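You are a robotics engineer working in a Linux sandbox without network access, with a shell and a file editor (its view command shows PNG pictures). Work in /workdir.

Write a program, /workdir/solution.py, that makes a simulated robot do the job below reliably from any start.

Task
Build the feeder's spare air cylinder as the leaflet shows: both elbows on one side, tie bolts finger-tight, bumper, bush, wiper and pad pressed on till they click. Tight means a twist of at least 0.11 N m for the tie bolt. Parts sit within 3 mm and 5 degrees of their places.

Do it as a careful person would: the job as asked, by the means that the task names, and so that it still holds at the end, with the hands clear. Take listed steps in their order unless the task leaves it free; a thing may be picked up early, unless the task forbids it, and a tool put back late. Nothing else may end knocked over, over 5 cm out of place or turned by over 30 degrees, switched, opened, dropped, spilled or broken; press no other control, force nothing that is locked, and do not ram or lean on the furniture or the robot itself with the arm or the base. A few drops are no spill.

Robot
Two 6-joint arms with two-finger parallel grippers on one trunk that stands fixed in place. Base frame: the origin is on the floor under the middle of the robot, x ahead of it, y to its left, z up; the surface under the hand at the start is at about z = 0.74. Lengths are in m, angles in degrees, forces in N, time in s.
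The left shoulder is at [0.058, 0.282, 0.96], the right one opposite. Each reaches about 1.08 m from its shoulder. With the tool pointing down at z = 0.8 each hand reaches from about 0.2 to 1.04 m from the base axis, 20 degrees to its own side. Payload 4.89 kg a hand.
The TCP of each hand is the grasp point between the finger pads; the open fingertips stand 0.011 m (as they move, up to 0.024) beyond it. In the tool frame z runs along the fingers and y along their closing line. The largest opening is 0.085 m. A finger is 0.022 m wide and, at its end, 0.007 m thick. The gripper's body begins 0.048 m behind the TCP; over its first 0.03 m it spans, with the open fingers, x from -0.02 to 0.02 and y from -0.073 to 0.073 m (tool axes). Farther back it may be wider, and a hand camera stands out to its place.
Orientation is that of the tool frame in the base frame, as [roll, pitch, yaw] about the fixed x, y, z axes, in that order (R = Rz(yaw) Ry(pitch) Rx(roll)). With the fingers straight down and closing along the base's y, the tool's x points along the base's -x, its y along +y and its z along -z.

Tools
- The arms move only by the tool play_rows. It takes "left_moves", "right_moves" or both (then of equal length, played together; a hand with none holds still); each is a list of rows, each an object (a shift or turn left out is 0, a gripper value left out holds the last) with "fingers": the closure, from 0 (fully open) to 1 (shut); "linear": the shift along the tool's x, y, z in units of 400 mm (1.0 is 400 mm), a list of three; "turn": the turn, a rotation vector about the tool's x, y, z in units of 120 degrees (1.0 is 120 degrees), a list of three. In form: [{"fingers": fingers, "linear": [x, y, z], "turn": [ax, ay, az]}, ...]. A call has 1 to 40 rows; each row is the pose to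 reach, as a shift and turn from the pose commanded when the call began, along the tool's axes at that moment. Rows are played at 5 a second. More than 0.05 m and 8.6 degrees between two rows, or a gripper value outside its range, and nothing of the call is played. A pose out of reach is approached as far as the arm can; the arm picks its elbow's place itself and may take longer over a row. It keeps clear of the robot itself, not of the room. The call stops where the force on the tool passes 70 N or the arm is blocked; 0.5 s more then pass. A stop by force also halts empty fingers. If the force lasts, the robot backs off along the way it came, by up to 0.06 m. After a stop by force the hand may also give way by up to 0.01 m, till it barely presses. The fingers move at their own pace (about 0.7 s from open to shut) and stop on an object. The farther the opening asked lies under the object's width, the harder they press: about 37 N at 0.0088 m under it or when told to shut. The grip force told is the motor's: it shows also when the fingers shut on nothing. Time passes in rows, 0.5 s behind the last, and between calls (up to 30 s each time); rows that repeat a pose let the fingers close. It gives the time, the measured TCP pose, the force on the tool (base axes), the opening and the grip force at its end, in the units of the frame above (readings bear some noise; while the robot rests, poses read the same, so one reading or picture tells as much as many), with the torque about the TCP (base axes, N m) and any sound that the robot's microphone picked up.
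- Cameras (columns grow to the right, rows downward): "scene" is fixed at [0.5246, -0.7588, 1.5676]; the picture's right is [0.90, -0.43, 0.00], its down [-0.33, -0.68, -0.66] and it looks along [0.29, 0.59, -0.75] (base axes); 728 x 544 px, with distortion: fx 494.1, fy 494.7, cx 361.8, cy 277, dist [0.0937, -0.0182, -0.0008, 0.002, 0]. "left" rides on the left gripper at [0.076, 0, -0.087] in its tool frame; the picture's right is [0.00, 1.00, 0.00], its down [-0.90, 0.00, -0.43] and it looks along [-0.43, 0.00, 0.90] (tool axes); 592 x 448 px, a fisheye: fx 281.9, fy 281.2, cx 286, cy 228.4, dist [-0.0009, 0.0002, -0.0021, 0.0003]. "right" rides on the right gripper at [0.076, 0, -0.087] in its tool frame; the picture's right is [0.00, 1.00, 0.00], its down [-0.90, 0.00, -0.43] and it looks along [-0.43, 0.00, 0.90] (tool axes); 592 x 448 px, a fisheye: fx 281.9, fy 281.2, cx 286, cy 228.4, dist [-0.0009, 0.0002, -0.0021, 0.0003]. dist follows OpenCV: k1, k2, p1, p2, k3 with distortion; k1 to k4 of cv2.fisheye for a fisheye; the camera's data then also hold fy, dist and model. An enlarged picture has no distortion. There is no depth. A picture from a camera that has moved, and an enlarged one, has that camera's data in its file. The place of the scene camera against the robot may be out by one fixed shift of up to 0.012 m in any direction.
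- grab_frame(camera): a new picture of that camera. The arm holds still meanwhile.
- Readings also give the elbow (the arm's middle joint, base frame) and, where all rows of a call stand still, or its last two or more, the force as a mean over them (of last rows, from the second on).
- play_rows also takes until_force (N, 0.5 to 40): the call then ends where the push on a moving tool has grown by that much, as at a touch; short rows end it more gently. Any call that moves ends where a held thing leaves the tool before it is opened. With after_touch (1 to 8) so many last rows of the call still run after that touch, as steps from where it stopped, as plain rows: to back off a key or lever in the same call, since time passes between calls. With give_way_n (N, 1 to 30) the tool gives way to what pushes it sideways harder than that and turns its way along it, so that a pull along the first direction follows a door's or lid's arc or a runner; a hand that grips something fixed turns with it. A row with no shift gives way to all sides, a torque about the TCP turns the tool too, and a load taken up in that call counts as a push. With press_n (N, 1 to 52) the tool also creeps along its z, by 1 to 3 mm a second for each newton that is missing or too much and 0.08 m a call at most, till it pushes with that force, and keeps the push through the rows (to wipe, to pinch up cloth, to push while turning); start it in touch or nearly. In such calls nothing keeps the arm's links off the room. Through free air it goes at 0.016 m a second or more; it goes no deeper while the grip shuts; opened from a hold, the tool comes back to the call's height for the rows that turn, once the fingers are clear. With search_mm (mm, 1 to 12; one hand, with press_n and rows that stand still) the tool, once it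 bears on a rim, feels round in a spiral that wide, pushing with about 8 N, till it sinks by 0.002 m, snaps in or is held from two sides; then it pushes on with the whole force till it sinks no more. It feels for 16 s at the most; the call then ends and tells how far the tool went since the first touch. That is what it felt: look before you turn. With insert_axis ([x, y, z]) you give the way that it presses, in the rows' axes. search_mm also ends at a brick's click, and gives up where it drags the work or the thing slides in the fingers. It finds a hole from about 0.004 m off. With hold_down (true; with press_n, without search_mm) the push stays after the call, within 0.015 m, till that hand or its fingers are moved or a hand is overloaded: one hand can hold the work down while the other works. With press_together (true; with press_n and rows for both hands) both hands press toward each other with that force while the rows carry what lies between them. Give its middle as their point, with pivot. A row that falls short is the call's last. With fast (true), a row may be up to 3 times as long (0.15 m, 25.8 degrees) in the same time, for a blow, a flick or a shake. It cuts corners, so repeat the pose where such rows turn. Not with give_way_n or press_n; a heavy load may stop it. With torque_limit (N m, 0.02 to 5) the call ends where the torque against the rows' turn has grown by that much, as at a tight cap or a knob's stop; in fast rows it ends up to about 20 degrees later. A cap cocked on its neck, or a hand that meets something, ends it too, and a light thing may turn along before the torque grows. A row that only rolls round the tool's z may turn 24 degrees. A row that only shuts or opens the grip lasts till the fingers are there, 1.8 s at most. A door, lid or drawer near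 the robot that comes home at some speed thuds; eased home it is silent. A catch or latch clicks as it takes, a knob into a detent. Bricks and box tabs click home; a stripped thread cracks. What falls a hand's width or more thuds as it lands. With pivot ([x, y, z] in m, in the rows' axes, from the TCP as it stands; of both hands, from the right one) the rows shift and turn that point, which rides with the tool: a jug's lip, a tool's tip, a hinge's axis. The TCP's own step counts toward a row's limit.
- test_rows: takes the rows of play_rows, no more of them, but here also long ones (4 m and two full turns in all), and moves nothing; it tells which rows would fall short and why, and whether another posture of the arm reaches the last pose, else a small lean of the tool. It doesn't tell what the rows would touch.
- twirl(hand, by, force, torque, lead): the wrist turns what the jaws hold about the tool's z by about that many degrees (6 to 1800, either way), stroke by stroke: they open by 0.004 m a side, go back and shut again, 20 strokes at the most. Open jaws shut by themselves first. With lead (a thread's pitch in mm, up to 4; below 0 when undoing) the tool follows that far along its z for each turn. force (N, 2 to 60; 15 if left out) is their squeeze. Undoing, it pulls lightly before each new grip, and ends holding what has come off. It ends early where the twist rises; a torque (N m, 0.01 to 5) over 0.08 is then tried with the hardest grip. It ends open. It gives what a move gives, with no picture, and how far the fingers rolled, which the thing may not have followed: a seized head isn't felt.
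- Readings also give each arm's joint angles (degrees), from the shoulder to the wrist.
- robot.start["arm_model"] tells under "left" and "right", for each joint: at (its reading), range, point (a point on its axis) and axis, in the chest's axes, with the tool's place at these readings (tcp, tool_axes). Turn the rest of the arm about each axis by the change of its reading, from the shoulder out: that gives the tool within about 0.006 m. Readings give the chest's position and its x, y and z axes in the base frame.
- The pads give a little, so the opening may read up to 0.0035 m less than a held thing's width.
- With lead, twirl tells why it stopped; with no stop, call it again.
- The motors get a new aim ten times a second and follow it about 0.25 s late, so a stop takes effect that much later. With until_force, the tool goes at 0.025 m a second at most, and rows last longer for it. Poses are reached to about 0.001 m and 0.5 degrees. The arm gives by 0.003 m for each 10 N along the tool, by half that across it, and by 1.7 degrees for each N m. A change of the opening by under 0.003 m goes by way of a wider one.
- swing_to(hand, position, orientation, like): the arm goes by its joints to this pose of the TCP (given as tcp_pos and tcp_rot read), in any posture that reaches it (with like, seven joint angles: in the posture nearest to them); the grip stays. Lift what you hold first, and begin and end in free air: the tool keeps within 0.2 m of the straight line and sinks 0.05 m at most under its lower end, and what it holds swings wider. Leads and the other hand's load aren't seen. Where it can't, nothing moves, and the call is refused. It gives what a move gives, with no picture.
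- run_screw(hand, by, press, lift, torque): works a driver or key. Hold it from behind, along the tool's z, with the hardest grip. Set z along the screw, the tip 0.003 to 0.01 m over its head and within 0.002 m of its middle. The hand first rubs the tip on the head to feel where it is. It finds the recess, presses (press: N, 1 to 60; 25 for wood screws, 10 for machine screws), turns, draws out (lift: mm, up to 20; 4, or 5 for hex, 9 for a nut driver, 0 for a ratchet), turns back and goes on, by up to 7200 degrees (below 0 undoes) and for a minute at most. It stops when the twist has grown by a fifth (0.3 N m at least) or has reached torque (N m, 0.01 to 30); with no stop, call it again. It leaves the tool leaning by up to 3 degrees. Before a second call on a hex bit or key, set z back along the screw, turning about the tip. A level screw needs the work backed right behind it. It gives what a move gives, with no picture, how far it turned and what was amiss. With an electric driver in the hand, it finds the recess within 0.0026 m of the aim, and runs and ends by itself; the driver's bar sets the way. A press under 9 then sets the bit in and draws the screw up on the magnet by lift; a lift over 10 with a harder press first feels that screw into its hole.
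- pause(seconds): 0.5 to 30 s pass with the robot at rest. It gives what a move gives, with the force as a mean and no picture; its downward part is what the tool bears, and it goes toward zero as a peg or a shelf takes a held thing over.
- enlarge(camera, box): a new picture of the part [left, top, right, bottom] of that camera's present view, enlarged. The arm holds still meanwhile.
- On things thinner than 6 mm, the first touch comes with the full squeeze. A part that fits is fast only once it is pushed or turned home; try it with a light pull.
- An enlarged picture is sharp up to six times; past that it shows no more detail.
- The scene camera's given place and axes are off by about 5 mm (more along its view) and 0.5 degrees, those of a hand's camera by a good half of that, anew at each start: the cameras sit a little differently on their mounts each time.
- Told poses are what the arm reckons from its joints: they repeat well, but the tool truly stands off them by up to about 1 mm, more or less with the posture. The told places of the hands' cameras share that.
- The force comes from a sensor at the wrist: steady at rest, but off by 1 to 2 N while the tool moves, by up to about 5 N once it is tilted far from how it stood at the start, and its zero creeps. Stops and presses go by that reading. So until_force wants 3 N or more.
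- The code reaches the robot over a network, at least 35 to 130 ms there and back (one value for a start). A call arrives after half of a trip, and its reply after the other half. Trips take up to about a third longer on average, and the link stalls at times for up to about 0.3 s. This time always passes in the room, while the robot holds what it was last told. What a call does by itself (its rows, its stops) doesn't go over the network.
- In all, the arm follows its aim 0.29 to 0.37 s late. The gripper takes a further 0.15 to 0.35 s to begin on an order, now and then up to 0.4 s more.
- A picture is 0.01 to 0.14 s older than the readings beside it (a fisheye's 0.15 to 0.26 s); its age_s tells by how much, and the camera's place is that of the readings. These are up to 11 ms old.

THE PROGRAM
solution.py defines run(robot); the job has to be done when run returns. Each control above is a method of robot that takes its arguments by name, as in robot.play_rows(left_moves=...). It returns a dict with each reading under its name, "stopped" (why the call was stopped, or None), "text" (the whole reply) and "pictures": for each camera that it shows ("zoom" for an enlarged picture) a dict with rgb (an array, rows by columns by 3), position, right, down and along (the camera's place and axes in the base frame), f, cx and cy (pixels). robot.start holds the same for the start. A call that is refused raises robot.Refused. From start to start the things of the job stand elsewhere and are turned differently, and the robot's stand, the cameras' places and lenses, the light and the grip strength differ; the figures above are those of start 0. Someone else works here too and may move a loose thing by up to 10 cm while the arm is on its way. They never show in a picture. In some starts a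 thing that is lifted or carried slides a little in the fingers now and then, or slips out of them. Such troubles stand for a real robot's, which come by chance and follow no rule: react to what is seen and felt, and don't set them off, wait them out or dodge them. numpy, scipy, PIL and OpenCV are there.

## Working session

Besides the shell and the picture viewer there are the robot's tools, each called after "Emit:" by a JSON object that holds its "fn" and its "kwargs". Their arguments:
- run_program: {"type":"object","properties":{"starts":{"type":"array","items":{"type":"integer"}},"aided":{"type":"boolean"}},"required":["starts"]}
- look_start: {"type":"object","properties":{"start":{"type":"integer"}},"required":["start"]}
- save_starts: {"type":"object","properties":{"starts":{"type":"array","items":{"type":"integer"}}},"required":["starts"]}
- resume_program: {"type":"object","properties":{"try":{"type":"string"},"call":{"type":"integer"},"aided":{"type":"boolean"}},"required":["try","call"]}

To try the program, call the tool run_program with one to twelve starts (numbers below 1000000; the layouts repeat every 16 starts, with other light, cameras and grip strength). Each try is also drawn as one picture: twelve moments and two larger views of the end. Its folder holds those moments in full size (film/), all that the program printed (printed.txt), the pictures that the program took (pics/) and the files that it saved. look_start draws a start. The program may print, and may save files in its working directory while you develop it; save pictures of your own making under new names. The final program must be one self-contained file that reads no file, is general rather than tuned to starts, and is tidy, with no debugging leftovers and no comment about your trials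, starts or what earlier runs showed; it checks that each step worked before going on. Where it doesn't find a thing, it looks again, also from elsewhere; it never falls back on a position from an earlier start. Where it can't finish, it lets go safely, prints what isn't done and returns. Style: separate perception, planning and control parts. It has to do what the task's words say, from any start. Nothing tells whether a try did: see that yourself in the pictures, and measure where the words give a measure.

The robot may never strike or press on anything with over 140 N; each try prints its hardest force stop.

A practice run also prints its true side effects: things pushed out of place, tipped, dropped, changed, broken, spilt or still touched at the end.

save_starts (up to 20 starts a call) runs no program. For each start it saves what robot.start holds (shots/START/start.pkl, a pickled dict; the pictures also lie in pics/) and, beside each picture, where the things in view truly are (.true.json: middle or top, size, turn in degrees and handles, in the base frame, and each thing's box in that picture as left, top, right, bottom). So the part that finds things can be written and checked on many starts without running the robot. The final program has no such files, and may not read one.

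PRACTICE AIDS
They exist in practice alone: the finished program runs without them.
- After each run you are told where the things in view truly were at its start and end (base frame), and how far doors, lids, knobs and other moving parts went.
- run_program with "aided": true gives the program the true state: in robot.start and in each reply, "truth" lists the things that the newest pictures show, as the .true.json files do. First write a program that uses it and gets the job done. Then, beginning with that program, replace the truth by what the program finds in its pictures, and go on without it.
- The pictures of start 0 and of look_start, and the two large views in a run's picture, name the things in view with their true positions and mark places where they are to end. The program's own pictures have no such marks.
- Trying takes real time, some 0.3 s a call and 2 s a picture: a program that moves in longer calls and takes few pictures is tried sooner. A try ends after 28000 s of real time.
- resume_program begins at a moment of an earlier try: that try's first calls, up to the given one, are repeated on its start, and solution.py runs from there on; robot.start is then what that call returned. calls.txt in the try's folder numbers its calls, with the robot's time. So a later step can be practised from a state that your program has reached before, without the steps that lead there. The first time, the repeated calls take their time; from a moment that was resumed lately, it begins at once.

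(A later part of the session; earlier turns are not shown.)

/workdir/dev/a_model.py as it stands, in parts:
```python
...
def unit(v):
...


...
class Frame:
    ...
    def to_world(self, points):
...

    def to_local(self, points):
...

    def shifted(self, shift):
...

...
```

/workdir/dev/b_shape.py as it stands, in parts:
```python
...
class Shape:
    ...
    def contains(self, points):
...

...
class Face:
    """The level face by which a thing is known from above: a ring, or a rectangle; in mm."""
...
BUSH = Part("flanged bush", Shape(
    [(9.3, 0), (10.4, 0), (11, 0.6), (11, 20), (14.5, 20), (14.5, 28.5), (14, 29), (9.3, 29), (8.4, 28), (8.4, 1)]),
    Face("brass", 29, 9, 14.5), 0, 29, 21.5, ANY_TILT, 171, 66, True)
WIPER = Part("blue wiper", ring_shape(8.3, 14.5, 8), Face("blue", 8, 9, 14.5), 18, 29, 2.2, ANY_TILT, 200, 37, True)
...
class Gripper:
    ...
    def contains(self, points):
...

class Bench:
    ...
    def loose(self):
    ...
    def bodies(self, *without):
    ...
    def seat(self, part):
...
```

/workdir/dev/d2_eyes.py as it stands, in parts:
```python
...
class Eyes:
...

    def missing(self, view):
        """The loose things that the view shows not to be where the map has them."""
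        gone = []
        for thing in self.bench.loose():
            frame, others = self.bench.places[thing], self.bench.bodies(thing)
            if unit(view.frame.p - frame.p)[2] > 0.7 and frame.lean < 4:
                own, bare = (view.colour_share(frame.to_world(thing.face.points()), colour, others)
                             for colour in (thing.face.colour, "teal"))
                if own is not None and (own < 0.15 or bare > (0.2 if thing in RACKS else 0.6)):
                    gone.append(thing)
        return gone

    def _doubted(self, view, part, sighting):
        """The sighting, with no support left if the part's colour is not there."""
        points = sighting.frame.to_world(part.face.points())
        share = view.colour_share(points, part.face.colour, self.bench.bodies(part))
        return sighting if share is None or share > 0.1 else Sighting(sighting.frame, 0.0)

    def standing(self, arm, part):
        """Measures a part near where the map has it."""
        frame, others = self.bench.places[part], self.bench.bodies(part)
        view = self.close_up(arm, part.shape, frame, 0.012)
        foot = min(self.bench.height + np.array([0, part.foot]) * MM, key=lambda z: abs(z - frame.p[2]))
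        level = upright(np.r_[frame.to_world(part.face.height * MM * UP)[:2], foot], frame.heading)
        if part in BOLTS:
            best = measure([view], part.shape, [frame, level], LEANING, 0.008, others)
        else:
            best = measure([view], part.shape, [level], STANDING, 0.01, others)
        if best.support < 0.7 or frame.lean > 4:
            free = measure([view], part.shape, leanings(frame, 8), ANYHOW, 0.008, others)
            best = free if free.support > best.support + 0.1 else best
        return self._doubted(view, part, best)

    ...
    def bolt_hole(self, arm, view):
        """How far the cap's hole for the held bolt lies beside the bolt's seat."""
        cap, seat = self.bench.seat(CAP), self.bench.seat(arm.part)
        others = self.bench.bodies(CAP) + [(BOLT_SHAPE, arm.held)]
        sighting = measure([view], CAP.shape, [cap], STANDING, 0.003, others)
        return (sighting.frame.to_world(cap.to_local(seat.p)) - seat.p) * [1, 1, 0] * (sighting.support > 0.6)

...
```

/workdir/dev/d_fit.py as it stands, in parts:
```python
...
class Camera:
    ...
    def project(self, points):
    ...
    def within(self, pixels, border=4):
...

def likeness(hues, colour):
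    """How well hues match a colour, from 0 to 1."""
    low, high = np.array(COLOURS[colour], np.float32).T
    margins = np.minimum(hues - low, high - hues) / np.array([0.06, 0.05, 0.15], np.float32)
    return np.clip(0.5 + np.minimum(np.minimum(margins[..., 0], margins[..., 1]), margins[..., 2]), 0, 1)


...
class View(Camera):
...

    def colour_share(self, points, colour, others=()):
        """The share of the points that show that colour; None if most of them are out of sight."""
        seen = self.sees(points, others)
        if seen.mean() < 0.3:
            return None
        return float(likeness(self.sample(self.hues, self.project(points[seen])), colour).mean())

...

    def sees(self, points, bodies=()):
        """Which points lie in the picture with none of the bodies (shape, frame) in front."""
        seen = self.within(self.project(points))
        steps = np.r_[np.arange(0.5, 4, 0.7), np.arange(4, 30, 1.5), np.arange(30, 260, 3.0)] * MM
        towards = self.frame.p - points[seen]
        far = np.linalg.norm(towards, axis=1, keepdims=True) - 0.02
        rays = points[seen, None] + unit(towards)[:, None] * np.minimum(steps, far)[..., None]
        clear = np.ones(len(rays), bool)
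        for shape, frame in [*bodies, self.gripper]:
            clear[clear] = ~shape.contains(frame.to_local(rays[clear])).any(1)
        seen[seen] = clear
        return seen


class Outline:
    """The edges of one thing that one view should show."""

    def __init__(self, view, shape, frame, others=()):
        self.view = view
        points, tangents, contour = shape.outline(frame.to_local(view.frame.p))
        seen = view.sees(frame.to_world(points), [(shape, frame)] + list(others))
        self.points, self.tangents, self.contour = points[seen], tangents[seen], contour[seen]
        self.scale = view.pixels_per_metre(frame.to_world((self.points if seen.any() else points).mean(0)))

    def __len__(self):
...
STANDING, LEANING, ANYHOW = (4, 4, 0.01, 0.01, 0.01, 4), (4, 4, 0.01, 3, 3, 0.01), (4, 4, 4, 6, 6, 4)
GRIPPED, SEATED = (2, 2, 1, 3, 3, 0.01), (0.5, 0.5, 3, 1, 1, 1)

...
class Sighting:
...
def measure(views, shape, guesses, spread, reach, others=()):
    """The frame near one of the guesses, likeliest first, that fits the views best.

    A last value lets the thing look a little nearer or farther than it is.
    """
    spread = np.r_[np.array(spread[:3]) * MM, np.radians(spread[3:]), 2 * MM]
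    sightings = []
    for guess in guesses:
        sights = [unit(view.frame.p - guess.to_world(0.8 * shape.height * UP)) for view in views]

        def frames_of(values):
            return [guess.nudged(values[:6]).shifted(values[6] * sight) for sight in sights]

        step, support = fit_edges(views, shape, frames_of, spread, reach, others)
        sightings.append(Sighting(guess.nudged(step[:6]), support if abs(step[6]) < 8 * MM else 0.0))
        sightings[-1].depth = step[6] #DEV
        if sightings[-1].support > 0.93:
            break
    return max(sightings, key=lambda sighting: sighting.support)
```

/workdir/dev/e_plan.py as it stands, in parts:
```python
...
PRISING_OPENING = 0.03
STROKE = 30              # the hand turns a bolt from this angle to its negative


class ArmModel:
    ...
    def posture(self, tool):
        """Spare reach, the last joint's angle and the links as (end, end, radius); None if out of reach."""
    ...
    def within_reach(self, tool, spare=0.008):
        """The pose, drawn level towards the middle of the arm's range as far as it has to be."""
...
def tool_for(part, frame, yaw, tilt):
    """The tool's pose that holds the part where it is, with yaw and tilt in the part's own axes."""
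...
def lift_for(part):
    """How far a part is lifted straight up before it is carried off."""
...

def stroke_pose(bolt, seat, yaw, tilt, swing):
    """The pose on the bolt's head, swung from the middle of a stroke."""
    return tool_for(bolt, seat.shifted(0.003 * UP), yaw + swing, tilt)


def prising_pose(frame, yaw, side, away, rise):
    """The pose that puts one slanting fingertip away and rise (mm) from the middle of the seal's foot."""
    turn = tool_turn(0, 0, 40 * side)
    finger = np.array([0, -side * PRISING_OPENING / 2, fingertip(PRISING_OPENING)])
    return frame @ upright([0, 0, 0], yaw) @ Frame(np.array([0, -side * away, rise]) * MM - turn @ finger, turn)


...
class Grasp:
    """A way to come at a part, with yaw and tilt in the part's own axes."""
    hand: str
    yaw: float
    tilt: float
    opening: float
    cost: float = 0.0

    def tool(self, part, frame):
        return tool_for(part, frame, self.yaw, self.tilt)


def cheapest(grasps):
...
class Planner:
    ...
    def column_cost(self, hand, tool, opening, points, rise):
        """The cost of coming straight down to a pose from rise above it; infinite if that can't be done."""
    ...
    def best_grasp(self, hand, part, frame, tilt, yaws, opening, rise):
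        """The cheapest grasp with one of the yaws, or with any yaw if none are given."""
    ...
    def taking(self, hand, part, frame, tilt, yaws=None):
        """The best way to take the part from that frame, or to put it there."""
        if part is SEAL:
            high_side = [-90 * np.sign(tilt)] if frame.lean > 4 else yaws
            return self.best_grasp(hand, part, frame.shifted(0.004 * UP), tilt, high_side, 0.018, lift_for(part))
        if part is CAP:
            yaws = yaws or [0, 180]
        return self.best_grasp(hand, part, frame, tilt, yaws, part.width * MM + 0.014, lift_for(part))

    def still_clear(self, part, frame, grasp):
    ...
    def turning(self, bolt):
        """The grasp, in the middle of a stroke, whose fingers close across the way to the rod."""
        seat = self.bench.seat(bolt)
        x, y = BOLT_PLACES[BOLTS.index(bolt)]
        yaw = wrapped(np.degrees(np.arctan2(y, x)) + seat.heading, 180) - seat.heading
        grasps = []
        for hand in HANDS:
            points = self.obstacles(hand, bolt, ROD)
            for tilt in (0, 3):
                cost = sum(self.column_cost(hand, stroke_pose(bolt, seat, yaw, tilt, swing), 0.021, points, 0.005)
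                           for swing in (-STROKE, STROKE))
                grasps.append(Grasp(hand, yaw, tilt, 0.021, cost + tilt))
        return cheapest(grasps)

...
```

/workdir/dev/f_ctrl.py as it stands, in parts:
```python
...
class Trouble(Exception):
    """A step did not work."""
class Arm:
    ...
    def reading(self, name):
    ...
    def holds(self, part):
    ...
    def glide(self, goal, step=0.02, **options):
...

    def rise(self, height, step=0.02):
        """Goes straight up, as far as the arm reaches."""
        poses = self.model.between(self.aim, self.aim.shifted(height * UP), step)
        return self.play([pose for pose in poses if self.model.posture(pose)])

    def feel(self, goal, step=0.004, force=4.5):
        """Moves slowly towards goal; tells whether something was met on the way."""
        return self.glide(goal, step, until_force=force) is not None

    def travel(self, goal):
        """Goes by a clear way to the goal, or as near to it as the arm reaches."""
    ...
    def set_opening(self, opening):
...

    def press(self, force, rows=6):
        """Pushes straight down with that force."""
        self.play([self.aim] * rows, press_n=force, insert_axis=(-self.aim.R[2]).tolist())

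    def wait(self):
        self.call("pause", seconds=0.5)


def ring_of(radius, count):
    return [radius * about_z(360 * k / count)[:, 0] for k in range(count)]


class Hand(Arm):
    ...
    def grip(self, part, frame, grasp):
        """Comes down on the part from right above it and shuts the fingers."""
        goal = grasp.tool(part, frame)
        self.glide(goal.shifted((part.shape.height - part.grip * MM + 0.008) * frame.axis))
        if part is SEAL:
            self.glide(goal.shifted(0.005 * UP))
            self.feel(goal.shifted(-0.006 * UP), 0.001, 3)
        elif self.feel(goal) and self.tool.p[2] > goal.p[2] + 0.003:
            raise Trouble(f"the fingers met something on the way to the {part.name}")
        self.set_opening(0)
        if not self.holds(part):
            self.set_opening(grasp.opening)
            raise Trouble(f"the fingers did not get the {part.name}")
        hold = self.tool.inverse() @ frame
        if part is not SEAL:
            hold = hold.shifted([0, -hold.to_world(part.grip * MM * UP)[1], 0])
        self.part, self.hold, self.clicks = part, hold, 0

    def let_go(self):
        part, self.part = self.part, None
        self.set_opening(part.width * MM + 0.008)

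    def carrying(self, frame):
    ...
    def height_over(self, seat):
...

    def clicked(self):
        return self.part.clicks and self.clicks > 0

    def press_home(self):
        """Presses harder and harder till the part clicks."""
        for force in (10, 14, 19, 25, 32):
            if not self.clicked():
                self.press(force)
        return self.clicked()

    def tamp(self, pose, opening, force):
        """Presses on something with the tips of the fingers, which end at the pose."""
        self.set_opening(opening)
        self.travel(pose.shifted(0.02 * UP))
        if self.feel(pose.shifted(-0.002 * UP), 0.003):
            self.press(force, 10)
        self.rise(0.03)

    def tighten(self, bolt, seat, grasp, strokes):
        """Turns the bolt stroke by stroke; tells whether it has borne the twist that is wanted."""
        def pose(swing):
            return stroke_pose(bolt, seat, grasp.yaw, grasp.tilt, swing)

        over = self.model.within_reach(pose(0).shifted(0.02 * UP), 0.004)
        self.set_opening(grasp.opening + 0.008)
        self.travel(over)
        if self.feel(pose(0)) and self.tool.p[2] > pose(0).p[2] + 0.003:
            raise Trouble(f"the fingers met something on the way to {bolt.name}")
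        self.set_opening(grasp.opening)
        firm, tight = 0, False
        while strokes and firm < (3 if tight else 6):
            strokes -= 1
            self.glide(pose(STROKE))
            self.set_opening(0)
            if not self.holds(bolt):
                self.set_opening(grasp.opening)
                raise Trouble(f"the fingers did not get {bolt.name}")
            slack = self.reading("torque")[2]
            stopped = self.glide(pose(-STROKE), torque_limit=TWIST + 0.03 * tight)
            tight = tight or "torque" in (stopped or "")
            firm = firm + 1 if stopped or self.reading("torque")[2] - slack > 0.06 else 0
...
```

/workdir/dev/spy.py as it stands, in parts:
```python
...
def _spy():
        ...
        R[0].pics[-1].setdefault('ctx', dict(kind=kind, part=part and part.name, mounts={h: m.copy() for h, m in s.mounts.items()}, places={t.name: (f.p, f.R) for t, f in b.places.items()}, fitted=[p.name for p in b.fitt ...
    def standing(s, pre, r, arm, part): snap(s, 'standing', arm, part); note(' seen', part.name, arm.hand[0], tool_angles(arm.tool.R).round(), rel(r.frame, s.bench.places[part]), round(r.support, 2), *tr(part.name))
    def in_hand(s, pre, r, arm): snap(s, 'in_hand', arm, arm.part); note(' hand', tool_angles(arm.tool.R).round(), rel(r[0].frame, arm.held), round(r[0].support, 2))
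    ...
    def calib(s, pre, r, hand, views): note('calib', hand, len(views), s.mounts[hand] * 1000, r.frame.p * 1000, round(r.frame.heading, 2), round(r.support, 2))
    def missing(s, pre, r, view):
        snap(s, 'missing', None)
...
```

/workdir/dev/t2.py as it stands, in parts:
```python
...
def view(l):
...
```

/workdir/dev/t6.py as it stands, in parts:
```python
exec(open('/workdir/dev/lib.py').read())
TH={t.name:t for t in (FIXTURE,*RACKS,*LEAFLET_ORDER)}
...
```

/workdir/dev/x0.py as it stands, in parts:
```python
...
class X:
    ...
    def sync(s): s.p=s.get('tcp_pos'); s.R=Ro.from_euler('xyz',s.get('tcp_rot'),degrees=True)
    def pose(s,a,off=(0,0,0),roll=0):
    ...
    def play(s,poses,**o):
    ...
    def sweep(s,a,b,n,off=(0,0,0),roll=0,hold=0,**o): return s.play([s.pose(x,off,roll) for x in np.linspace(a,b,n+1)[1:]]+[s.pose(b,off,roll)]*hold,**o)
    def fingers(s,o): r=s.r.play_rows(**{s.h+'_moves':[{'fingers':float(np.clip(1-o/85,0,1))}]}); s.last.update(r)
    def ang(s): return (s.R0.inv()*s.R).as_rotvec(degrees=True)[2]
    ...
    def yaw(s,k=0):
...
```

View /workdir/pics/m.png

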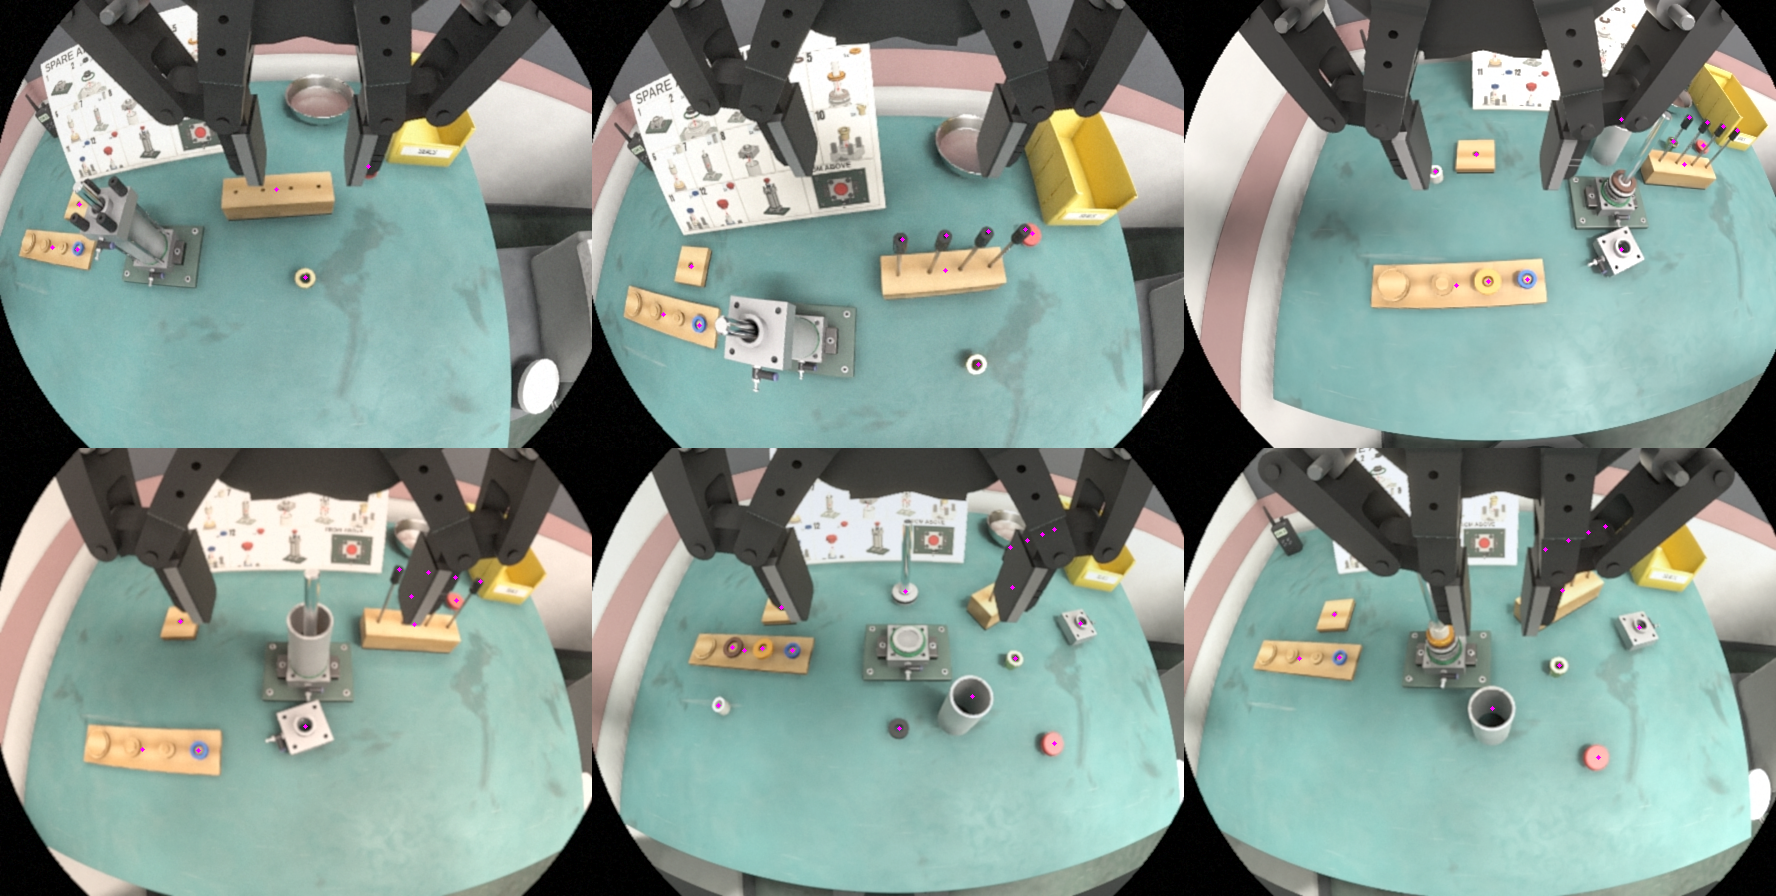

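```bash
cd /workdir && cat > dev/ed.py <<'E'
def sub(p,old,new,n=1):
    p='/workdir/dev/'+p+'.py'; s=open(p).read()
    assert s.count(old)==n,(p,s.count(old),old[:60]); open(p,'w').write(s.replace(old,new))
def between(p,a,b,new):
    p='/workdir/dev/'+p+'.py'; s=open(p).read(); i=s.index(a); j=s.index(b,i) if b else len(s)
    open(p,'w').write(s[:i]+new+s[j:])
E
python3 - <<'E'
exec(open('/workdir/dev/ed.py').read())
sub('b_shape','''(11, 20), (14.5, 20), (14.5, 28.5), (14, 29), (9.3, 29), (8.4, 28), (8.4, 1)]),
    Face("brass", 29, 9, 14.5), 0, 29, 21.5''','''(11, 20), (14.9, 20), (14.9, 28.4), (14.4, 29), (9.3, 29), (8.4, 28), (8.4, 1)]),
    Face("brass", 29, 9, 14.7), 0, 30, 22''')
between('d_fit','    def sees(','\n\nclass Outline','''    def sees(self, points, bodies=()):
        """Which points lie in the picture with neither the gripper nor the bodies (shape, frame) in front."""
        seen = self.within(self.project(points))
        towards = self.frame.p - points[seen]
        far = np.linalg.norm(towards, axis=1, keepdims=True)
        steps = np.r_[np.arange(0.5, 4, 0.7), np.arange(4, 30, 1.5), np.arange(30, 300, 3.0)] * MM
        near_points, near_camera = (points[seen, None] + unit(towards)[:, None] * along[..., None] for along in (
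            np.minimum(steps, far - 0.02), np.maximum(far - np.arange(0.04, 0.16, 0.0015), 0.0005)))
        clear = np.ones(len(far), bool)
        for rays, (shape, frame) in [(near_camera, self.gripper)] + [(near_points, body) for body in bodies]:
            clear[clear] = ~shape.contains(frame.to_local(rays[clear])).any(1)
        seen[seen] = clear
        return seen
''')
sub('d_fit','np.radians(spread[3:]), 2 * MM]','np.radians(spread[3:]), 1.3 * MM]')
sub('d_fit','GRIPPED, SEATED = (2, 2, 1, 3, 3, 0.01), (0.5, 0.5, 3, 1, 1, 1)','UPRIGHT, GRIPPED, SEATED = (4, 4, 0.7, 0.01, 0.01, 4), (2, 2, 1, 3, 3, 0.01), (0.5, 0.5, 3, 1, 1, 1)')
sub('d_fit','''def likeness(hues, colour):
    """How well hues match a colour, from 0 to 1."""
    low, high = np.array(COLOURS[colour], np.float32).T
    margins = np.minimum(hues - low, high - hues) / np.array([0.06, 0.05, 0.15], np.float32)''','''def likeness(hues, colour, slack=0.0):
    """How well hues match a colour, from 0 to 1; slack widens its ranges."""
    low, high = np.array(COLOURS[colour], np.float32).T
    margins = np.minimum(hues - low, high - hues) / np.array([0.06, 0.05, 0.15], np.float32) + np.float32(slack)''')
sub('d_fit','def colour_share(self, points, colour, others=()):','def colour_share(self, points, colour, others=(), slack=0.0):')
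sub('d_fit','self.project(points[seen])), colour).mean())','self.project(points[seen])), colour, slack).mean())')
between('d2_eyes','    def missing(','    def standing(','''    def missing(self, view):
        """The loose things in whose places on the map the view shows bare bench."""
        gone = []
        for thing in self.bench.loose():
            frame = self.bench.places[thing]
            if thing not in BOLTS and unit(view.frame.p - frame.p)[2] > 0.7 and frame.lean < 4:
                bare = view.colour_share(frame.to_world(thing.face.points()), "teal", self.bench.bodies(thing))
                if (bare or 0.0) > (0.2 if thing in RACKS else 0.65):
                    gone.append(thing)
        return gone

    def _doubted(self, view, part, sighting):
        """The sighting, with no support left if the part's colour is not there, however lit."""
        points = sighting.frame.to_world(part.face.points())
        share = view.colour_share(points, part.face.colour, self.bench.bodies(part), (0.5, 0.5, 1 if part.face.colour == "black" else 6))
        return sighting if share is None or share > 0.1 else Sighting(sighting.frame, 0.0)

''')
sub('d2_eyes','[level], STANDING, 0.01, others)','[level], UPRIGHT, 0.01, others)')
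sub('d2_eyes','[cap], STANDING, 0.003, others)','[cap], UPRIGHT, 0.003, others)')
# planner
sub('e_plan','''    cost: float = 0.0

    def tool(self, part, frame):
        return tool_for(part, frame, self.yaw, self.tilt)''','''    cost: float = 0.0
    higher: float = 0.0

    def tool(self, part, frame):
        return tool_for(part, frame, self.yaw, self.tilt).shifted(self.higher * frame.axis)''')
sub('e_plan','''        return self.best_grasp(hand, part, frame, tilt, yaws, part.width * MM + 0.014, lift_for(part))
''','''        best = self.best_grasp(hand, part, frame, tilt, yaws, part.width * MM + 0.014, lift_for(part))
        if best is None or best.cost > 2.5:
            higher = min(0.006, 0.25 * (part.face.height - part.grip) * MM) if part is not ROD else 0.006
            cramped = self.best_grasp(hand, part, frame.shifted(higher * UP), tilt, yaws, part.width * MM + 0.008, lift_for(part))
            best = cheapest([best, cramped and replace(cramped, cost=cramped.cost + 1.5, higher=higher)])
        return best
''')
E
cat dev/t6.py; (python3 dev/t6.py 0 '028*' > /tmp/a0.txt & python3 dev/t6.py 1 '028*' > /tmp/a1.txt; wait; cat /tmp/a0.txt /tmp/a1.txt)
```

```text
exec(open('/workdir/dev/lib.py').read())
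TH={t.name:t for t in (FIXTURE,*RACKS,*LEAFLET_ORDER)}
pat=sys.argv[2] if len(sys.argv)>2 else '027_*'
for r in sorted(glob.glob('/workdir/runs/'+pat))[int(sys.argv[1])::2]:
    n=int(r.split('start')[-1]); st=pickle.load(open(f'/workdir/shots/{n%16}/start.pkl','rb'))
    M=pickle.load(open(r+'/map.pkl','rb')); b=Bench(.74); b.edges=M['edges']; b.clutter=M['clutter']; b.places={TH[k]:Frame(*f) for k,f in M['places'].items()}
    P=Planner(st,b); out=[]; t0=time.time()
    out.append('views '+str([len(list(P.viewpoints(h,b.fixture.p+.04*UP))) for h in HANDS]))
    for part in LEAFLET_ORDER:
        nm=part.name.split()[-1]
        if part is SEAL:
            g=P.prising(b.places[SEAL]); out.append(f'prise {g.yaw} {g.tilt} {g.cost:.1f}'); b.places[SEAL]=prised(b.places[SEAL],g.yaw,np.sign(g.tilt))
        f=b.places[part]; c,t,q=P.transfer(part,f)
        if not t or c>6:
            d=P.detour(part,f); out.append(f'{nm.upper()} {c:.1f} DETOUR '+(f'{d[0].hand[0]} t{d[0].tilt} c{d[0].cost:.1f} {d[2].p[:2].round(2)}' if d else 'NONE'))
            if d: f=b.places[part]=d[2]; c,t,q=P.transfer(part,f)
        if t:
            tool=t.tool(part,f); hold=tool.inverse()@f
            r1=P.route(t.hand,P.lookout(t.hand,*f.p[:2]),P.arms[t.hand].within_reach(tool.shifted((part.shape.height-part.grip*MM+.03)*UP)),t.opening)
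            del b.places[part]
            r2=P.route(t.hand,tool.shifted(lift_for(part)*UP),q.tool(part,b.seat(part).shifted((part.entry*MM+HOVER)*UP)),part.width*MM,(part.shape,hold))
            out.append(f'{nm} {t.hand[0]}{t.tilt} {t.cost:.1f}/{q.cost:.1f}'+('' if r1 else ' NOROUTE1')+('' if r2 else ' NOROUTE2'))
        b.places[part]=b.seat(part); b.fitted.append(part)
        if part is BOLTS[3]: out.append('turn '+' '.join(f'{g.hand[0]}{g.cost:.1f}' if g else 'NONE' for g in [P.turning(x) for x in BOLTS]))
    print(n,round(time.time()-t0),'; '.join(out))
27 10 views [6, 6]; prise 45 7 0.1; seal l7 0.0/0.0; cushion r0 0.9/0.0; rod r25 0.0/0.0; ring l45 0.0/0.2; bumper l45 0.1/0.3; tube l45 0.6/1.0; barrel r45 0.0/0.2; cap r45 0.7/0.3; 1 r0 0.0/1.1; 2 r0 0.0/1.1; 3 r0 0.0/1.1; 4 r0 0.0/1.2; turn r0.1 r0.1 l0.1 l0.1; bush r0 0.0/1.0; wiper l0 0.0/0.6; pad r0 0.0/0.0
29 10 views [6, 6]; prise 60 -7 0.1; seal l7 0.4/0.0; cushion r0 0.5/0.0; rod l25 0.0/0.0; ring l45 0.0/0.2; bumper l45 0.1/0.3; tube l45 0.6/1.0; barrel r45 0.0/0.2; cap r45 0.3/0.3; 1 r0 0.0/1.1; 2 r0 0.1/1.1; 3 r0 0.0/1.2; 4 r0 0.0/1.2; turn r0.0 r0.1 l0.1 l0.1; bush r0 0.0/1.0; wiper l0 0.0/0.6; pad r15 0.1/0.0
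28 14 views [6, 6]; prise 30 7 0.1; seal l7 0.0/0.0; cushion r0 0.2/0.0; rod l25 0.0/0.0; ring l45 0.0/0.2; bumper l45 0.0/0.3; tube l45 0.8/1.0; barrel r45 0.0/0.2; cap r45 0.6/0.3; 1 r15 0.0/3.0; 2 r15 0.0/0.4; 3 r25 0.0/1.3; 4 r15 0.0/0.5; turn r0.1 r0.1 r0.2 l0.1; bush r0 0.0/1.0; wiper l0 0.0/1.3; pad r0 0.0/0.0
31 11 views [6, 6]; prise -45 7 0.1; seal l7 0.1/0.0; cushion l0 0.0/0.2; rod l25 1.3/0.0; ring l45 0.0/0.2; bumper l45 0.0/0.3; tube l45 0.6/1.0; barrel l45 0.2/0.2; cap l41 1.2/0.8; 1 l45 0.2/0.7; 2 r15 0.0/0.4; 3 r35 0.0/1.2; 4 r15 0.0/1.3; turn r4.8 r0.1 r0.9 r0.2; bush r15 0.0/1.6; wiper l15 0.0/0.9; pad r15 0.0/0.0
```

```bash
cd /workdir && grep -n "higher" dev/e_plan.py | head; grep -n "UPRIGHT\|slack" dev/d_fit.py dev/d2_eyes.py | cut -c1-150; grep -n "TWIST\|press_home" dev/f_ctrl.py dev/g_job.py; ls runs | tail -4
```

```text
144:    higher: float = 0.0
147:        return tool_for(part, frame, self.yaw, self.tilt).shifted(self.higher * frame.axis)
259:            higher = min(0.006, 0.25 * (part.face.height - part.grip) * MM) if part is not ROD else 0.006
260:            cramped = self.best_grasp(hand, part, frame.shifted(higher * UP), tilt, yaws, part.width * MM + 0.008, lift_for(part))
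261:            best = cheapest([best, cramped and replace(cramped, cost=cramped.cost + 1.5, higher=higher)])
dev/d_fit.py:60:def likeness(hues, colour, slack=0.0):
dev/d_fit.py:61:    """How well hues match a colour, from 0 to 1; slack widens its ranges."""
dev/d_fit.py:63:    margins = np.minimum(hues - low, high - hues) / np.array([0.06, 0.05, 0.15], np.float32) + np.float32(slack)
dev/d_fit.py:95:    def colour_share(self, points, colour, others=(), slack=0.0):
dev/d_fit.py:100:        return float(likeness(self.sample(self.hues, self.project(points[seen])), colour, slack).mean())
dev/d_fit.py:240:UPRIGHT, GRIPPED, SEATED = (4, 4, 0.7, 0.01, 0.01, 4), (2, 2, 1, 3, 3, 0.01), (0.5, 0.5, 3, 1, 1, 1)
dev/d2_eyes.py:83:            best = measure([view], part.shape, [level], UPRIGHT, 0.01, others)
dev/d2_eyes.py:108:        sighting = measure([view], CAP.shape, [cap], UPRIGHT, 0.003, others)
dev/f_ctrl.py:7:TWIST = 0.135            # N m: the 0.11 that makes a bolt tight, and a margin for the sensor
dev/f_ctrl.py:197:    def press_home(self):
dev/f_ctrl.py:232:            stopped = self.glide(pose(-STROKE), torque_limit=TWIST + 0.03 * tight)
dev/g_job.py:182:                if not part.clicks or arm.press_home():
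028_start31
029_start29
030_start29
031_start27
```

```bash
cd /workdir && cat dev/x0.py > solution.py; cat >> solution.py <<'E'
def run(robot):
    x=X(robot); base=(0,0,3)
    for n in (3,9):
        out=[]
        for lim in (0.02,0.03,0.04,0.05,0.07):
            x.sweep(x.ang(),-30,9,base); r=x.sweep(-30,30,n,base,torque_limit=lim); out.append(f"{lim}{'*' if r['stopped'] else ''}")
        print('air',n,out)
    for n in (3,9):
        out=[]
        for lim in (0.11,0.11,0.11,0.12,0.12,0.13,0.13,0.14):
            x.sweep(x.ang(),-30,9,base); x.fingers(0); r=x.sweep(-30,30,n,base,torque_limit=lim); x.fingers(21); out.append(f"{lim}{'*' if r['stopped'] else ''}")
        print('bolt',n,out,x.yaw()[0])
    for tq in (0.11,0.11,0.11,0.12,0.12,0.13,0.13):
        x.sweep(x.ang(),0,9,base)
        r=robot.twirl(hand='right',by=30,lead=1.0,force=60,torque=tq); x.last.update(r); x.sync()
        print('twirl',tq,[l for l in r['text'].split('\n') if not l.startswith(('left','right','chest'))],round(x.ang()),x.yaw()[0])
    for n in (4,9,20,40):
        t=x.last['t']
        for k in range(4):
            x.sweep(x.ang(),-30,9,base); x.fingers(0); r=x.sweep(-30,30,n,base); x.fingers(21)
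        print('4 plain strokes of',n,x.yaw()[0],round(x.last['t']-t))
E
```

```text
(no output)
```

Emit:
{"fn": "resume_program", "kwargs": {"try": "028_start29", "call": 721, "aided": true}}

```text
start 29: the program ran to its end; ended at 1828 s after 175 calls; force stops 0; side effects: none; picture: runs/032_start29/film.png
truly, at the start (base frame, m): green seal middle [0.622, 0.469, 0.76], turned -91.0 degrees; black cushion middle [0.822, -0.156, 0.746], turned 60.0 degrees; piston rod middle [0.785, 0.446, 0.833], turned 75.0 degrees; brown sensing ring middle [0.621, 0.389, 0.762], turned -91.0 degrees; white stop tube middle [0.483, 0.349, 0.751], turned -27.0 degrees; barrel middle [0.565, -0.08, 0.795], turned -78.0 degrees; front cap middle [0.598, -0.305, 0.761], turned -53.0 degrees; orange bumper middle [0.62, 0.319, 0.762], turned -91.0 degrees; flanged bush middle [0.59, -0.191, 0.754], turned 0.0 degrees; blue wiper middle [0.619, 0.259, 0.762], turned -91.0 degrees; red pusher pad middle [0.796, -0.306, 0.751], turned 4.0 degrees; tie bolt middle [0.724, -0.078, 0.831], turned -85.0 degrees; tie bolt middle [0.728, -0.123, 0.831], turned -85.0 degrees; tie bolt middle [0.731, -0.168, 0.831], turned -85.0 degrees; tie bolt middle [0.735, -0.213, 0.831], turned -85.0 degrees; bolt holder middle [0.728, -0.144, 0.765], turned -85.0 degrees
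truly, at the end (base frame, m): piston rod middle [0.625, 0.06, 0.883], turned 65.0 degrees; barrel middle [0.624, 0.06, 0.84], turned -74.0 degrees; front cap middle [0.61, 0.061, 0.91], turned -90.0 degrees; flanged bush middle [0.59, -0.191, 0.754], turned 0.0 degrees; blue wiper middle [0.619, 0.259, 0.762], turned -91.0 degrees; red pusher pad middle [0.796, -0.306, 0.751], turned 4.0 degrees; tie bolt middle [0.649, 0.084, 0.86], turned -136.0 degrees; tie bolt middle [0.601, 0.036, 0.864], turned -56.0 degrees; tie bolt middle [0.649, 0.036, 0.864], turned -145.0 degrees; tie bolt middle [0.601, 0.084, 0.864], turned -130.0 degrees; leaflet middle [0.915, 0.167, 0.873], turned -82.0 degrees; bolt holder middle [0.728, -0.144, 0.765], turned -85.0 degrees; piston stand middle [0.725, 0.31, 0.748], turned -90.0 degrees; peg board middle [0.622, 0.369, 0.751], turned -91.0 degrees
air 3 ['0.02', '0.03', '0.04', '0.05', '0.07']
air 9 ['0.02', '0.03', '0.04', '0.05', '0.07']
bolt 3 ['0.11*', '0.11*', '0.11', '0.12*', '0.12*', '0.13*', '0.13*', '0.14'] -124.0
bolt 9 ['0.11*', '0.11*', '0.11*', '0.12*', '0.12*', '0.13*', '0.13*', '0.14'] -125.0
twirl 0.11 ['t: 1598.5', 'fingers rolled: 30.0', 'strokes: 1'] 30 -126.0
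twirl 0.11 ['t: 1607.6', 'fingers rolled: 30.0', 'strokes: 1'] 30 -127.0
twirl 0.11 ['t: 1625.8', 'fingers rolled: 30.0', 'strokes: 2'] 38 -128.0
twirl 0.12 ['t: 1634.8', 'fingers rolled: 30.0', 'strokes: 1'] 30 -128.0
twirl 0.12 ['t: 1644.5', 'fingers rolled: 30.0', 'strokes: 1'] 30 -129.0
twirl 0.13 ['t: 1653.8', 'fingers rolled: 30.0', 'strokes: 1'] 30 -129.0
twirl 0.13 ['t: 1671.3', 'fingers rolled: 30.0', 'strokes: 2'] 29 -129.0
4 plain strokes of 4 -130.0 28
4 plain strokes of 9 -132.0 32
4 plain strokes of 20 -133.0 41
4 plain strokes of 40 -136.0 57
```

```bash
cd /workdir && cat dev/x0.py > solution.py; cat >> solution.py <<'E'
def run(robot):
    x=X(robot)
    for d in (0,3,6,9,12,0):
        base=(0,0,d); out=[]; miss=0
        x.sweep(x.ang(),0,5,(0,0,0)); x.play([x.pose(0,base)])
        for lim in (0.1,0.11,0.12,0.13,0.14,0.15,0.16,0.18,0.2):
            x.sweep(x.ang(),-18,5,base); x.fingers(0); r=x.sweep(-18,18,6,base,torque_limit=lim); a=x.ang(); x.fingers(21); out.append(f"{lim}{'*%d'%(a+18) if r['stopped'] else ''}")
            miss+=not r['stopped']
            if miss>1: break
        print('depth',d,*out,r['right_force'],r['right_opening'],x.yaw()[0])
E
```

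```text
(no output)
```

Emit:
{"fn": "resume_program", "kwargs": {"try": "028_start29", "call": 721, "aided": true}}

```text
start 29: the program ran to its end; ended at 1664 s after 154 calls; force stops 0; side effects: none; picture: runs/033_start29/film.png
truly, at the start (base frame, m): green seal middle [0.622, 0.469, 0.76], turned -91.0 degrees; black cushion middle [0.822, -0.156, 0.746], turned 60.0 degrees; piston rod middle [0.785, 0.446, 0.833], turned 75.0 degrees; brown sensing ring middle [0.621, 0.389, 0.762], turned -91.0 degrees; white stop tube middle [0.483, 0.349, 0.751], turned -27.0 degrees; barrel middle [0.565, -0.08, 0.795], turned -78.0 degrees; front cap middle [0.598, -0.305, 0.761], turned -53.0 degrees; orange bumper middle [0.62, 0.319, 0.762], turned -91.0 degrees; flanged bush middle [0.59, -0.191, 0.754], turned 0.0 degrees; blue wiper middle [0.619, 0.259, 0.762], turned -91.0 degrees; red pusher pad middle [0.796, -0.306, 0.751], turned 4.0 degrees; tie bolt middle [0.724, -0.078, 0.831], turned -85.0 degrees; tie bolt middle [0.728, -0.123, 0.831], turned -85.0 degrees; tie bolt middle [0.731, -0.168, 0.831], turned -85.0 degrees; tie bolt middle [0.735, -0.213, 0.831], turned -85.0 degrees; bolt holder middle [0.728, -0.144, 0.765], turned -85.0 degrees
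truly, at the end (base frame, m): piston rod middle [0.625, 0.06, 0.883], turned 65.0 degrees; barrel middle [0.624, 0.06, 0.84], turned -74.0 degrees; front cap middle [0.61, 0.061, 0.91], turned -90.0 degrees; flanged bush middle [0.59, -0.191, 0.754], turned 0.0 degrees; blue wiper middle [0.619, 0.259, 0.762], turned -91.0 degrees; red pusher pad middle [0.796, -0.306, 0.751], turned 4.0 degrees; tie bolt middle [0.649, 0.084, 0.86], turned -129.0 degrees; tie bolt middle [0.601, 0.036, 0.864], turned -56.0 degrees; tie bolt middle [0.649, 0.036, 0.864], turned -145.0 degrees; tie bolt middle [0.601, 0.084, 0.864], turned -130.0 degrees; leaflet middle [0.915, 0.167, 0.873], turned -82.0 degrees; bolt holder middle [0.728, -0.144, 0.765], turned -85.0 degrees; piston stand middle [0.725, 0.31, 0.748], turned -90.0 degrees; peg board middle [0.622, 0.369, 0.751], turned -91.0 degrees
depth 0 0.1*4 0.11 0.12*6 0.13 [-2.5, 2.6, -0.1] 0.0149 -129.0
depth 3 0.1*4 0.11 0.12 [-2.7, 2.0, -0.5] 0.0149 -129.0
depth 6 0.1*6 0.11*5 0.12*5 0.13*4 0.14*5 0.15 0.16 [-3.9, 0.8, -0.1] 0.0149 -129.0
depth 9 0.1*2 0.11*2 0.12*2 0.13*3 0.14*4 0.15*27 0.16 0.18 [-0.8, -0.2, -0.5] 0.0149 -129.0
depth 12 0.1*0 0.11*1 0.12*2 0.13*3 0.14*4 0.15 0.16*4 0.18 [-2.9, 2.4, 0.5] 0.0149 -128.0
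depth 0 0.1 0.11*28 0.12*5 0.13 [-1.6, 2.4, -0.3] 0.0149 -129.0
```

```bash
cd /workdir && python3 - <<'E'
exec(open('/workdir/dev/ed.py').read())
# ---- planner
sub('e_plan','''STROKE = 30              # the hand turns a bolt from this angle to its negative
''','''LONG_STROKE = (30, 0.003)      # on a bolt's head: the turn to either side, and the height over the usual grip
FIRM_STROKE = (18, -0.007)     # more of the pads on the head gives more twist, but less room to turn
''')
between('e_plan','def stroke_pose(','def prising_pose','''def stroke_poses(bolt, seat, grasp, stroke):
    """The poses on the bolt's head at the start, in the middle and at the end of a stroke."""
    swing, rise = stroke
    return [tool_for(bolt, seat.shifted(rise * UP), grasp.yaw + turn, grasp.tilt) for turn in (swing, 0, -swing)]


''')
sub('e_plan','''                cost = sum(self.column_cost(hand, stroke_pose(bolt, seat, yaw, tilt, swing), 0.021, points, 0.005)
                           for swing in (-STROKE, STROKE))
                grasps.append(Grasp(hand, yaw, tilt, 0.021, cost + tilt))''','''                grasp = Grasp(hand, yaw, tilt, 0.021)
                cost = sum(self.column_cost(hand, pose, grasp.opening, points, 0.005)
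                           for stroke in (LONG_STROKE, FIRM_STROKE) for pose in stroke_poses(bolt, seat, grasp, stroke)[::2])
                grasps.append(replace(grasp, cost=cost + 2 * tilt))''')
# ---- control
sub('f_ctrl','''TWIST = 0.135            # N m: the 0.11 that makes a bolt tight, and a margin for the sensor
''','''SNUG = 0.07              # N m: a bolt's head has come down on the cap
TIGHT = 0.12             # N m: the 0.11 that makes a bolt tight, and a margin
GIVE = 0.48 * MM         # how far the arm stays behind its aim for each newton that it pushes with
''')
between('f_ctrl','    def rise(','    def feel(','''    def rise(self, height, step=0.02):
        """Goes straight up from where the tool is, as far as the arm reaches."""
        height += max(0.0, self.tool.p[2] - self.aim.p[2])
        poses = self.model.between(self.aim, self.aim.shifted(height * UP), step)
        return self.play([pose for pose in poses if self.model.posture(pose)])

''')
between('f_ctrl','    def press(','    def wait(','''    def press(self, force, rows=6):
        """Pushes straight down with that force."""
        self.play([self.aim] * rows, press_n=force, insert_axis=(-self.aim.R[2]).tolist())
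        self.aim = self.aim.shifted(-GIVE * np.clip(self.reading("force")[2], 0, force) * UP)

    def ease(self):
        """Takes most of the push off the tool."""
        behind = self.tool.p[2] - self.aim.p[2]
        if behind > 2 * MM:
            self.glide(self.aim.shifted(0.7 * behind * UP), 0.002)

''')
sub('f_ctrl','''    def let_go(self):
        part, self.part = self.part, None
''','''    def let_go(self):
        part, self.part = self.part, None
        self.ease()
''')
between('f_ctrl','    def clicked(',None,'''    def clicked(self):
        return self.clicks > 0

    def push_home(self, seat):
        """Pushes the held part over its last millimetres, slowly so that it does not spring out again."""
        self.feel(self.aim.shifted(-(self.height_over(seat) + 7) * MM * UP), 0.0008, 11)

    def tamp(self, pose, opening, forces):
        """Presses on something with the fingertips, which meet it near the pose; harder and harder till it clicks."""
        self.set_opening(opening)
        self.travel(pose.shifted(0.015 * UP))
        if self.feel(pose.shifted(-0.007 * UP), 0.002):
            for force in forces:
                if not self.clicked():
                    self.press(force, 10)
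        self.ease()
        self.rise(0.025, 0.01)

    def stroke(self, bolt, poses, opening, **limit):
        """Takes a new hold of the bolt's head and turns it; tells whether the twist grew to the limit."""
        self.glide(poses[0])
        self.set_opening(0)
        held = self.holds(bolt)
        stopped = held and self.glide(poses[-1], **limit)
        self.set_opening(opening)
        if not held:
            raise Trouble(f"the fingers did not get {bolt.name}")
        return "torque" in (stopped or "")

    def straddle(self, pose):
        """Comes down with the open fingers on both sides of something."""
        if self.feel(pose) and self.tool.p[2] > pose.p[2] + 0.003:
            raise Trouble("the fingers met something on their way down")

    def tighten(self, bolt, seat, grasp):
        """Runs the bolt down and draws it up; tells whether it has borne the twist that is wanted.

        A stop at the limit swings the head back a little, so full strokes come last.
        """
        long, firm = (stroke_poses(bolt, seat, grasp, stroke) for stroke in (LONG_STROKE, FIRM_STROKE))
        over = self.model.within_reach(long[1].shifted(0.02 * UP), 0.004)
        self.set_opening(grasp.opening + 0.008)
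        self.travel(over)
        self.straddle(long[1])
        self.set_opening(0)
        squeeze = max(self.reading("finger_force"), 15.0)
        self.set_opening(grasp.opening)
        tight = False
        if any(self.stroke(bolt, long, grasp.opening, torque_limit=SNUG) for _ in range(34)):
            self.glide(long[1])
            self.straddle(firm[1])
            for _ in range(int(200 / squeeze)):
                self.stroke(bolt, firm, grasp.opening)
            tight = any(self.stroke(bolt, firm, grasp.opening, torque_limit=TIGHT) for _ in range(6))
            for _ in range(2):
                self.stroke(bolt, firm, grasp.opening)
            self.glide(firm[1])
        self.glide(long[1])
        self.glide(over)
        return tight
''')
sub('f_ctrl','''        elif self.feel(goal) and self.tool.p[2] > goal.p[2] + 0.003:
            raise Trouble(f"the fingers met something on the way to the {part.name}")
''','''        else:
            self.straddle(goal)
''')
E
grep -h "snap" runs/028*/trace.txt | sed -e 's/ t=[0-9.]*//; s/ T\[[^]]*\]//' | cut -c1-150; grep -h "heard" runs/028*/trace.txt | grep -o "heard: [a-z, ]*" | sort | uniq -c; for r in 27 28 29 31; do grep PRINT runs/028_start$r/trace.txt | cut -c4-100 | head -9; done
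```

```text
195 play_rows {'until_force': 7} l n=33 [0.6183, -0.0378, 0.8482] [-179.7, 45.3, 165.6] F[1.3, 1.2, 0.1] o=0.0393 g=37.3 heard: snap | stopped in row 
935 play_rows {'until_force': 7} r n=15 [0.6241, -0.0395, 0.9586] [-179.3, 0.0, 180.0] F[0.0, 1.4, -1.1] o=0.0284 g=37.8 heard: snap | stopped in row 
968 play_rows {'until_force': 7} r n=2 [0.6241, -0.0399, 0.9579] [-179.7, -0.3, -180.0] F[1.5, 1.9, -0.1] o=0.0284 g=37.7 heard: snap | stopped in row
989 play_rows {'until_force': 7} l n=10 [0.6254, -0.0394, 0.9652] [179.6, -0.6, -179.8] F[-1.4, 0.3, -0.2] o=0.0287 g=37.5 heard: snap, pop | stopped 
995 play_rows {'press_n': 32} l n=6 [0.626, -0.0395, 0.9617] [179.4, -0.2, 179.8] F[-3.0, 4.2, 32.1] o=0.0287 g=37.4 heard: snap
1009 play_rows {'until_force': 7} r n=2 [0.6254, -0.0399, 0.9668] [-179.9, -0.1, -179.9] F[0.9, 1.0, 0.4] o=0.0287 g=37.7 heard: snap | stopped in row
1029 play_rows {'until_force': 7} r n=4 [0.6254, -0.0399, 1.0007] [-179.7, 0.4, -149.4] F[1.1, 0.6, -0.3] o=0.0396 g=37.5 heard: snap | stopped in row
173 play_rows {'until_force': 7} l n=33 [0.768, -0.0387, 0.8482] [177.2, 44.9, 162.9] F[1.4, 1.0, 1.6] o=0.0387 g=21.1 heard: snap | stopped in row 33
248 play_rows {'until_force': 7} l n=33 [0.6167, 0.0615, 0.8475] [175.9, 45.2, 162.1] F[-1.1, -0.3, 0.1] o=0.0401 g=21.3 heard: snap | stopped in row 
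1237 play_rows {'press_n': 10} r n=6 [0.6229, 0.0608, 0.958] [179.3, 0.2, 179.9] F[-4.7, 1.2, 9.4] o=0.0295 g=21.6 heard: snap
1259 play_rows {'until_force': 7} l n=10 [0.6251, 0.0604, 0.9659] [179.9, -0.6, -179.9] F[-0.6, -1.1, 0.2] o=0.0281 g=20.8 heard: snap | stopped in ro
1280 play_rows {'until_force': 7} r n=4 [0.6248, 0.0611, 1.0067] [-179.9, 14.1, -150.2] F[-1.1, -0.2, 0.7] o=0.0396 g=20.5 heard: snap | stopped in ro
211 play_rows {'until_force': 7} l n=33 [0.8171, -0.0382, 0.848] [-180.0, 45.0, 164.9] F[-1.0, -1.2, 0.3] o=0.04 g=38.9 heard: snap | stopped in row 3
      2 heard: pop
      2 heard: snap
     10 heard: snap 
      1 heard: snap, pop 
[365] PRINT Trying again: the tie bolt 3 left the fingers.
[939] PRINT Trying again: the flanged bush does not sit right.
[955] PRINT Trying again: the hand did not arrive (out of reach).
[999] PRINT Trying again: the blue wiper has come loose.
[1034] PRINT The cylinder is built.
[1035] PRINT calls 1035 real 1827 cpu 197
[264] PRINT Trying again: the front cap is not on the assembly.
[285] PRINT Trying again: the front cap was not found.
[305] PRINT Trying again: the front cap was not found.
[325] PRINT Trying again: the front cap was not found.
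[345] PRINT Trying again: the front cap was not found.
[365] PRINT Trying again: the front cap was not found.
[385] PRINT Trying again: the front cap was not found.
[385] PRINT Stopped: the front cap could not be fitted.
[386] PRINT Not done: the front cap is not fitted; the tie bolt 1 is not fitted; the tie bolt 2 i
[71] PRINT Trying again: there is no clear way for the hand.
[350] PRINT Trying again: the tie bolt 1 left the fingers.
[383] PRINT Trying again: the tie bolt 1 left the fingers.
[1194] PRINT Trying again: the hand did not arrive (out of reach).
[1285] PRINT Not done: tie bolt 1 is not tight; tie bolt 2 is not tight; tie bolt 3 is not tight;
[1286] PRINT calls 1286 real 2453 cpu 240
[284] PRINT Trying again: there is no room to take the front cap.
[307] PRINT Trying again: there is no room to take the front cap.
[330] PRINT Trying again: there is no room to take the front cap.
[353] PRINT Trying again: there is no room to take the front cap.
[376] PRINT Trying again: there is no room to take the front cap.
[379] PRINT Trying again: there is no room to take the front cap.
[382] PRINT Trying again: there is no room to take the front cap.
[382] PRINT Stopped: the front cap could not be fitted.
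[383] PRINT Not done: the front cap is not fitted; the tie bolt 1 is not fitted; the tie bolt 2 i
```

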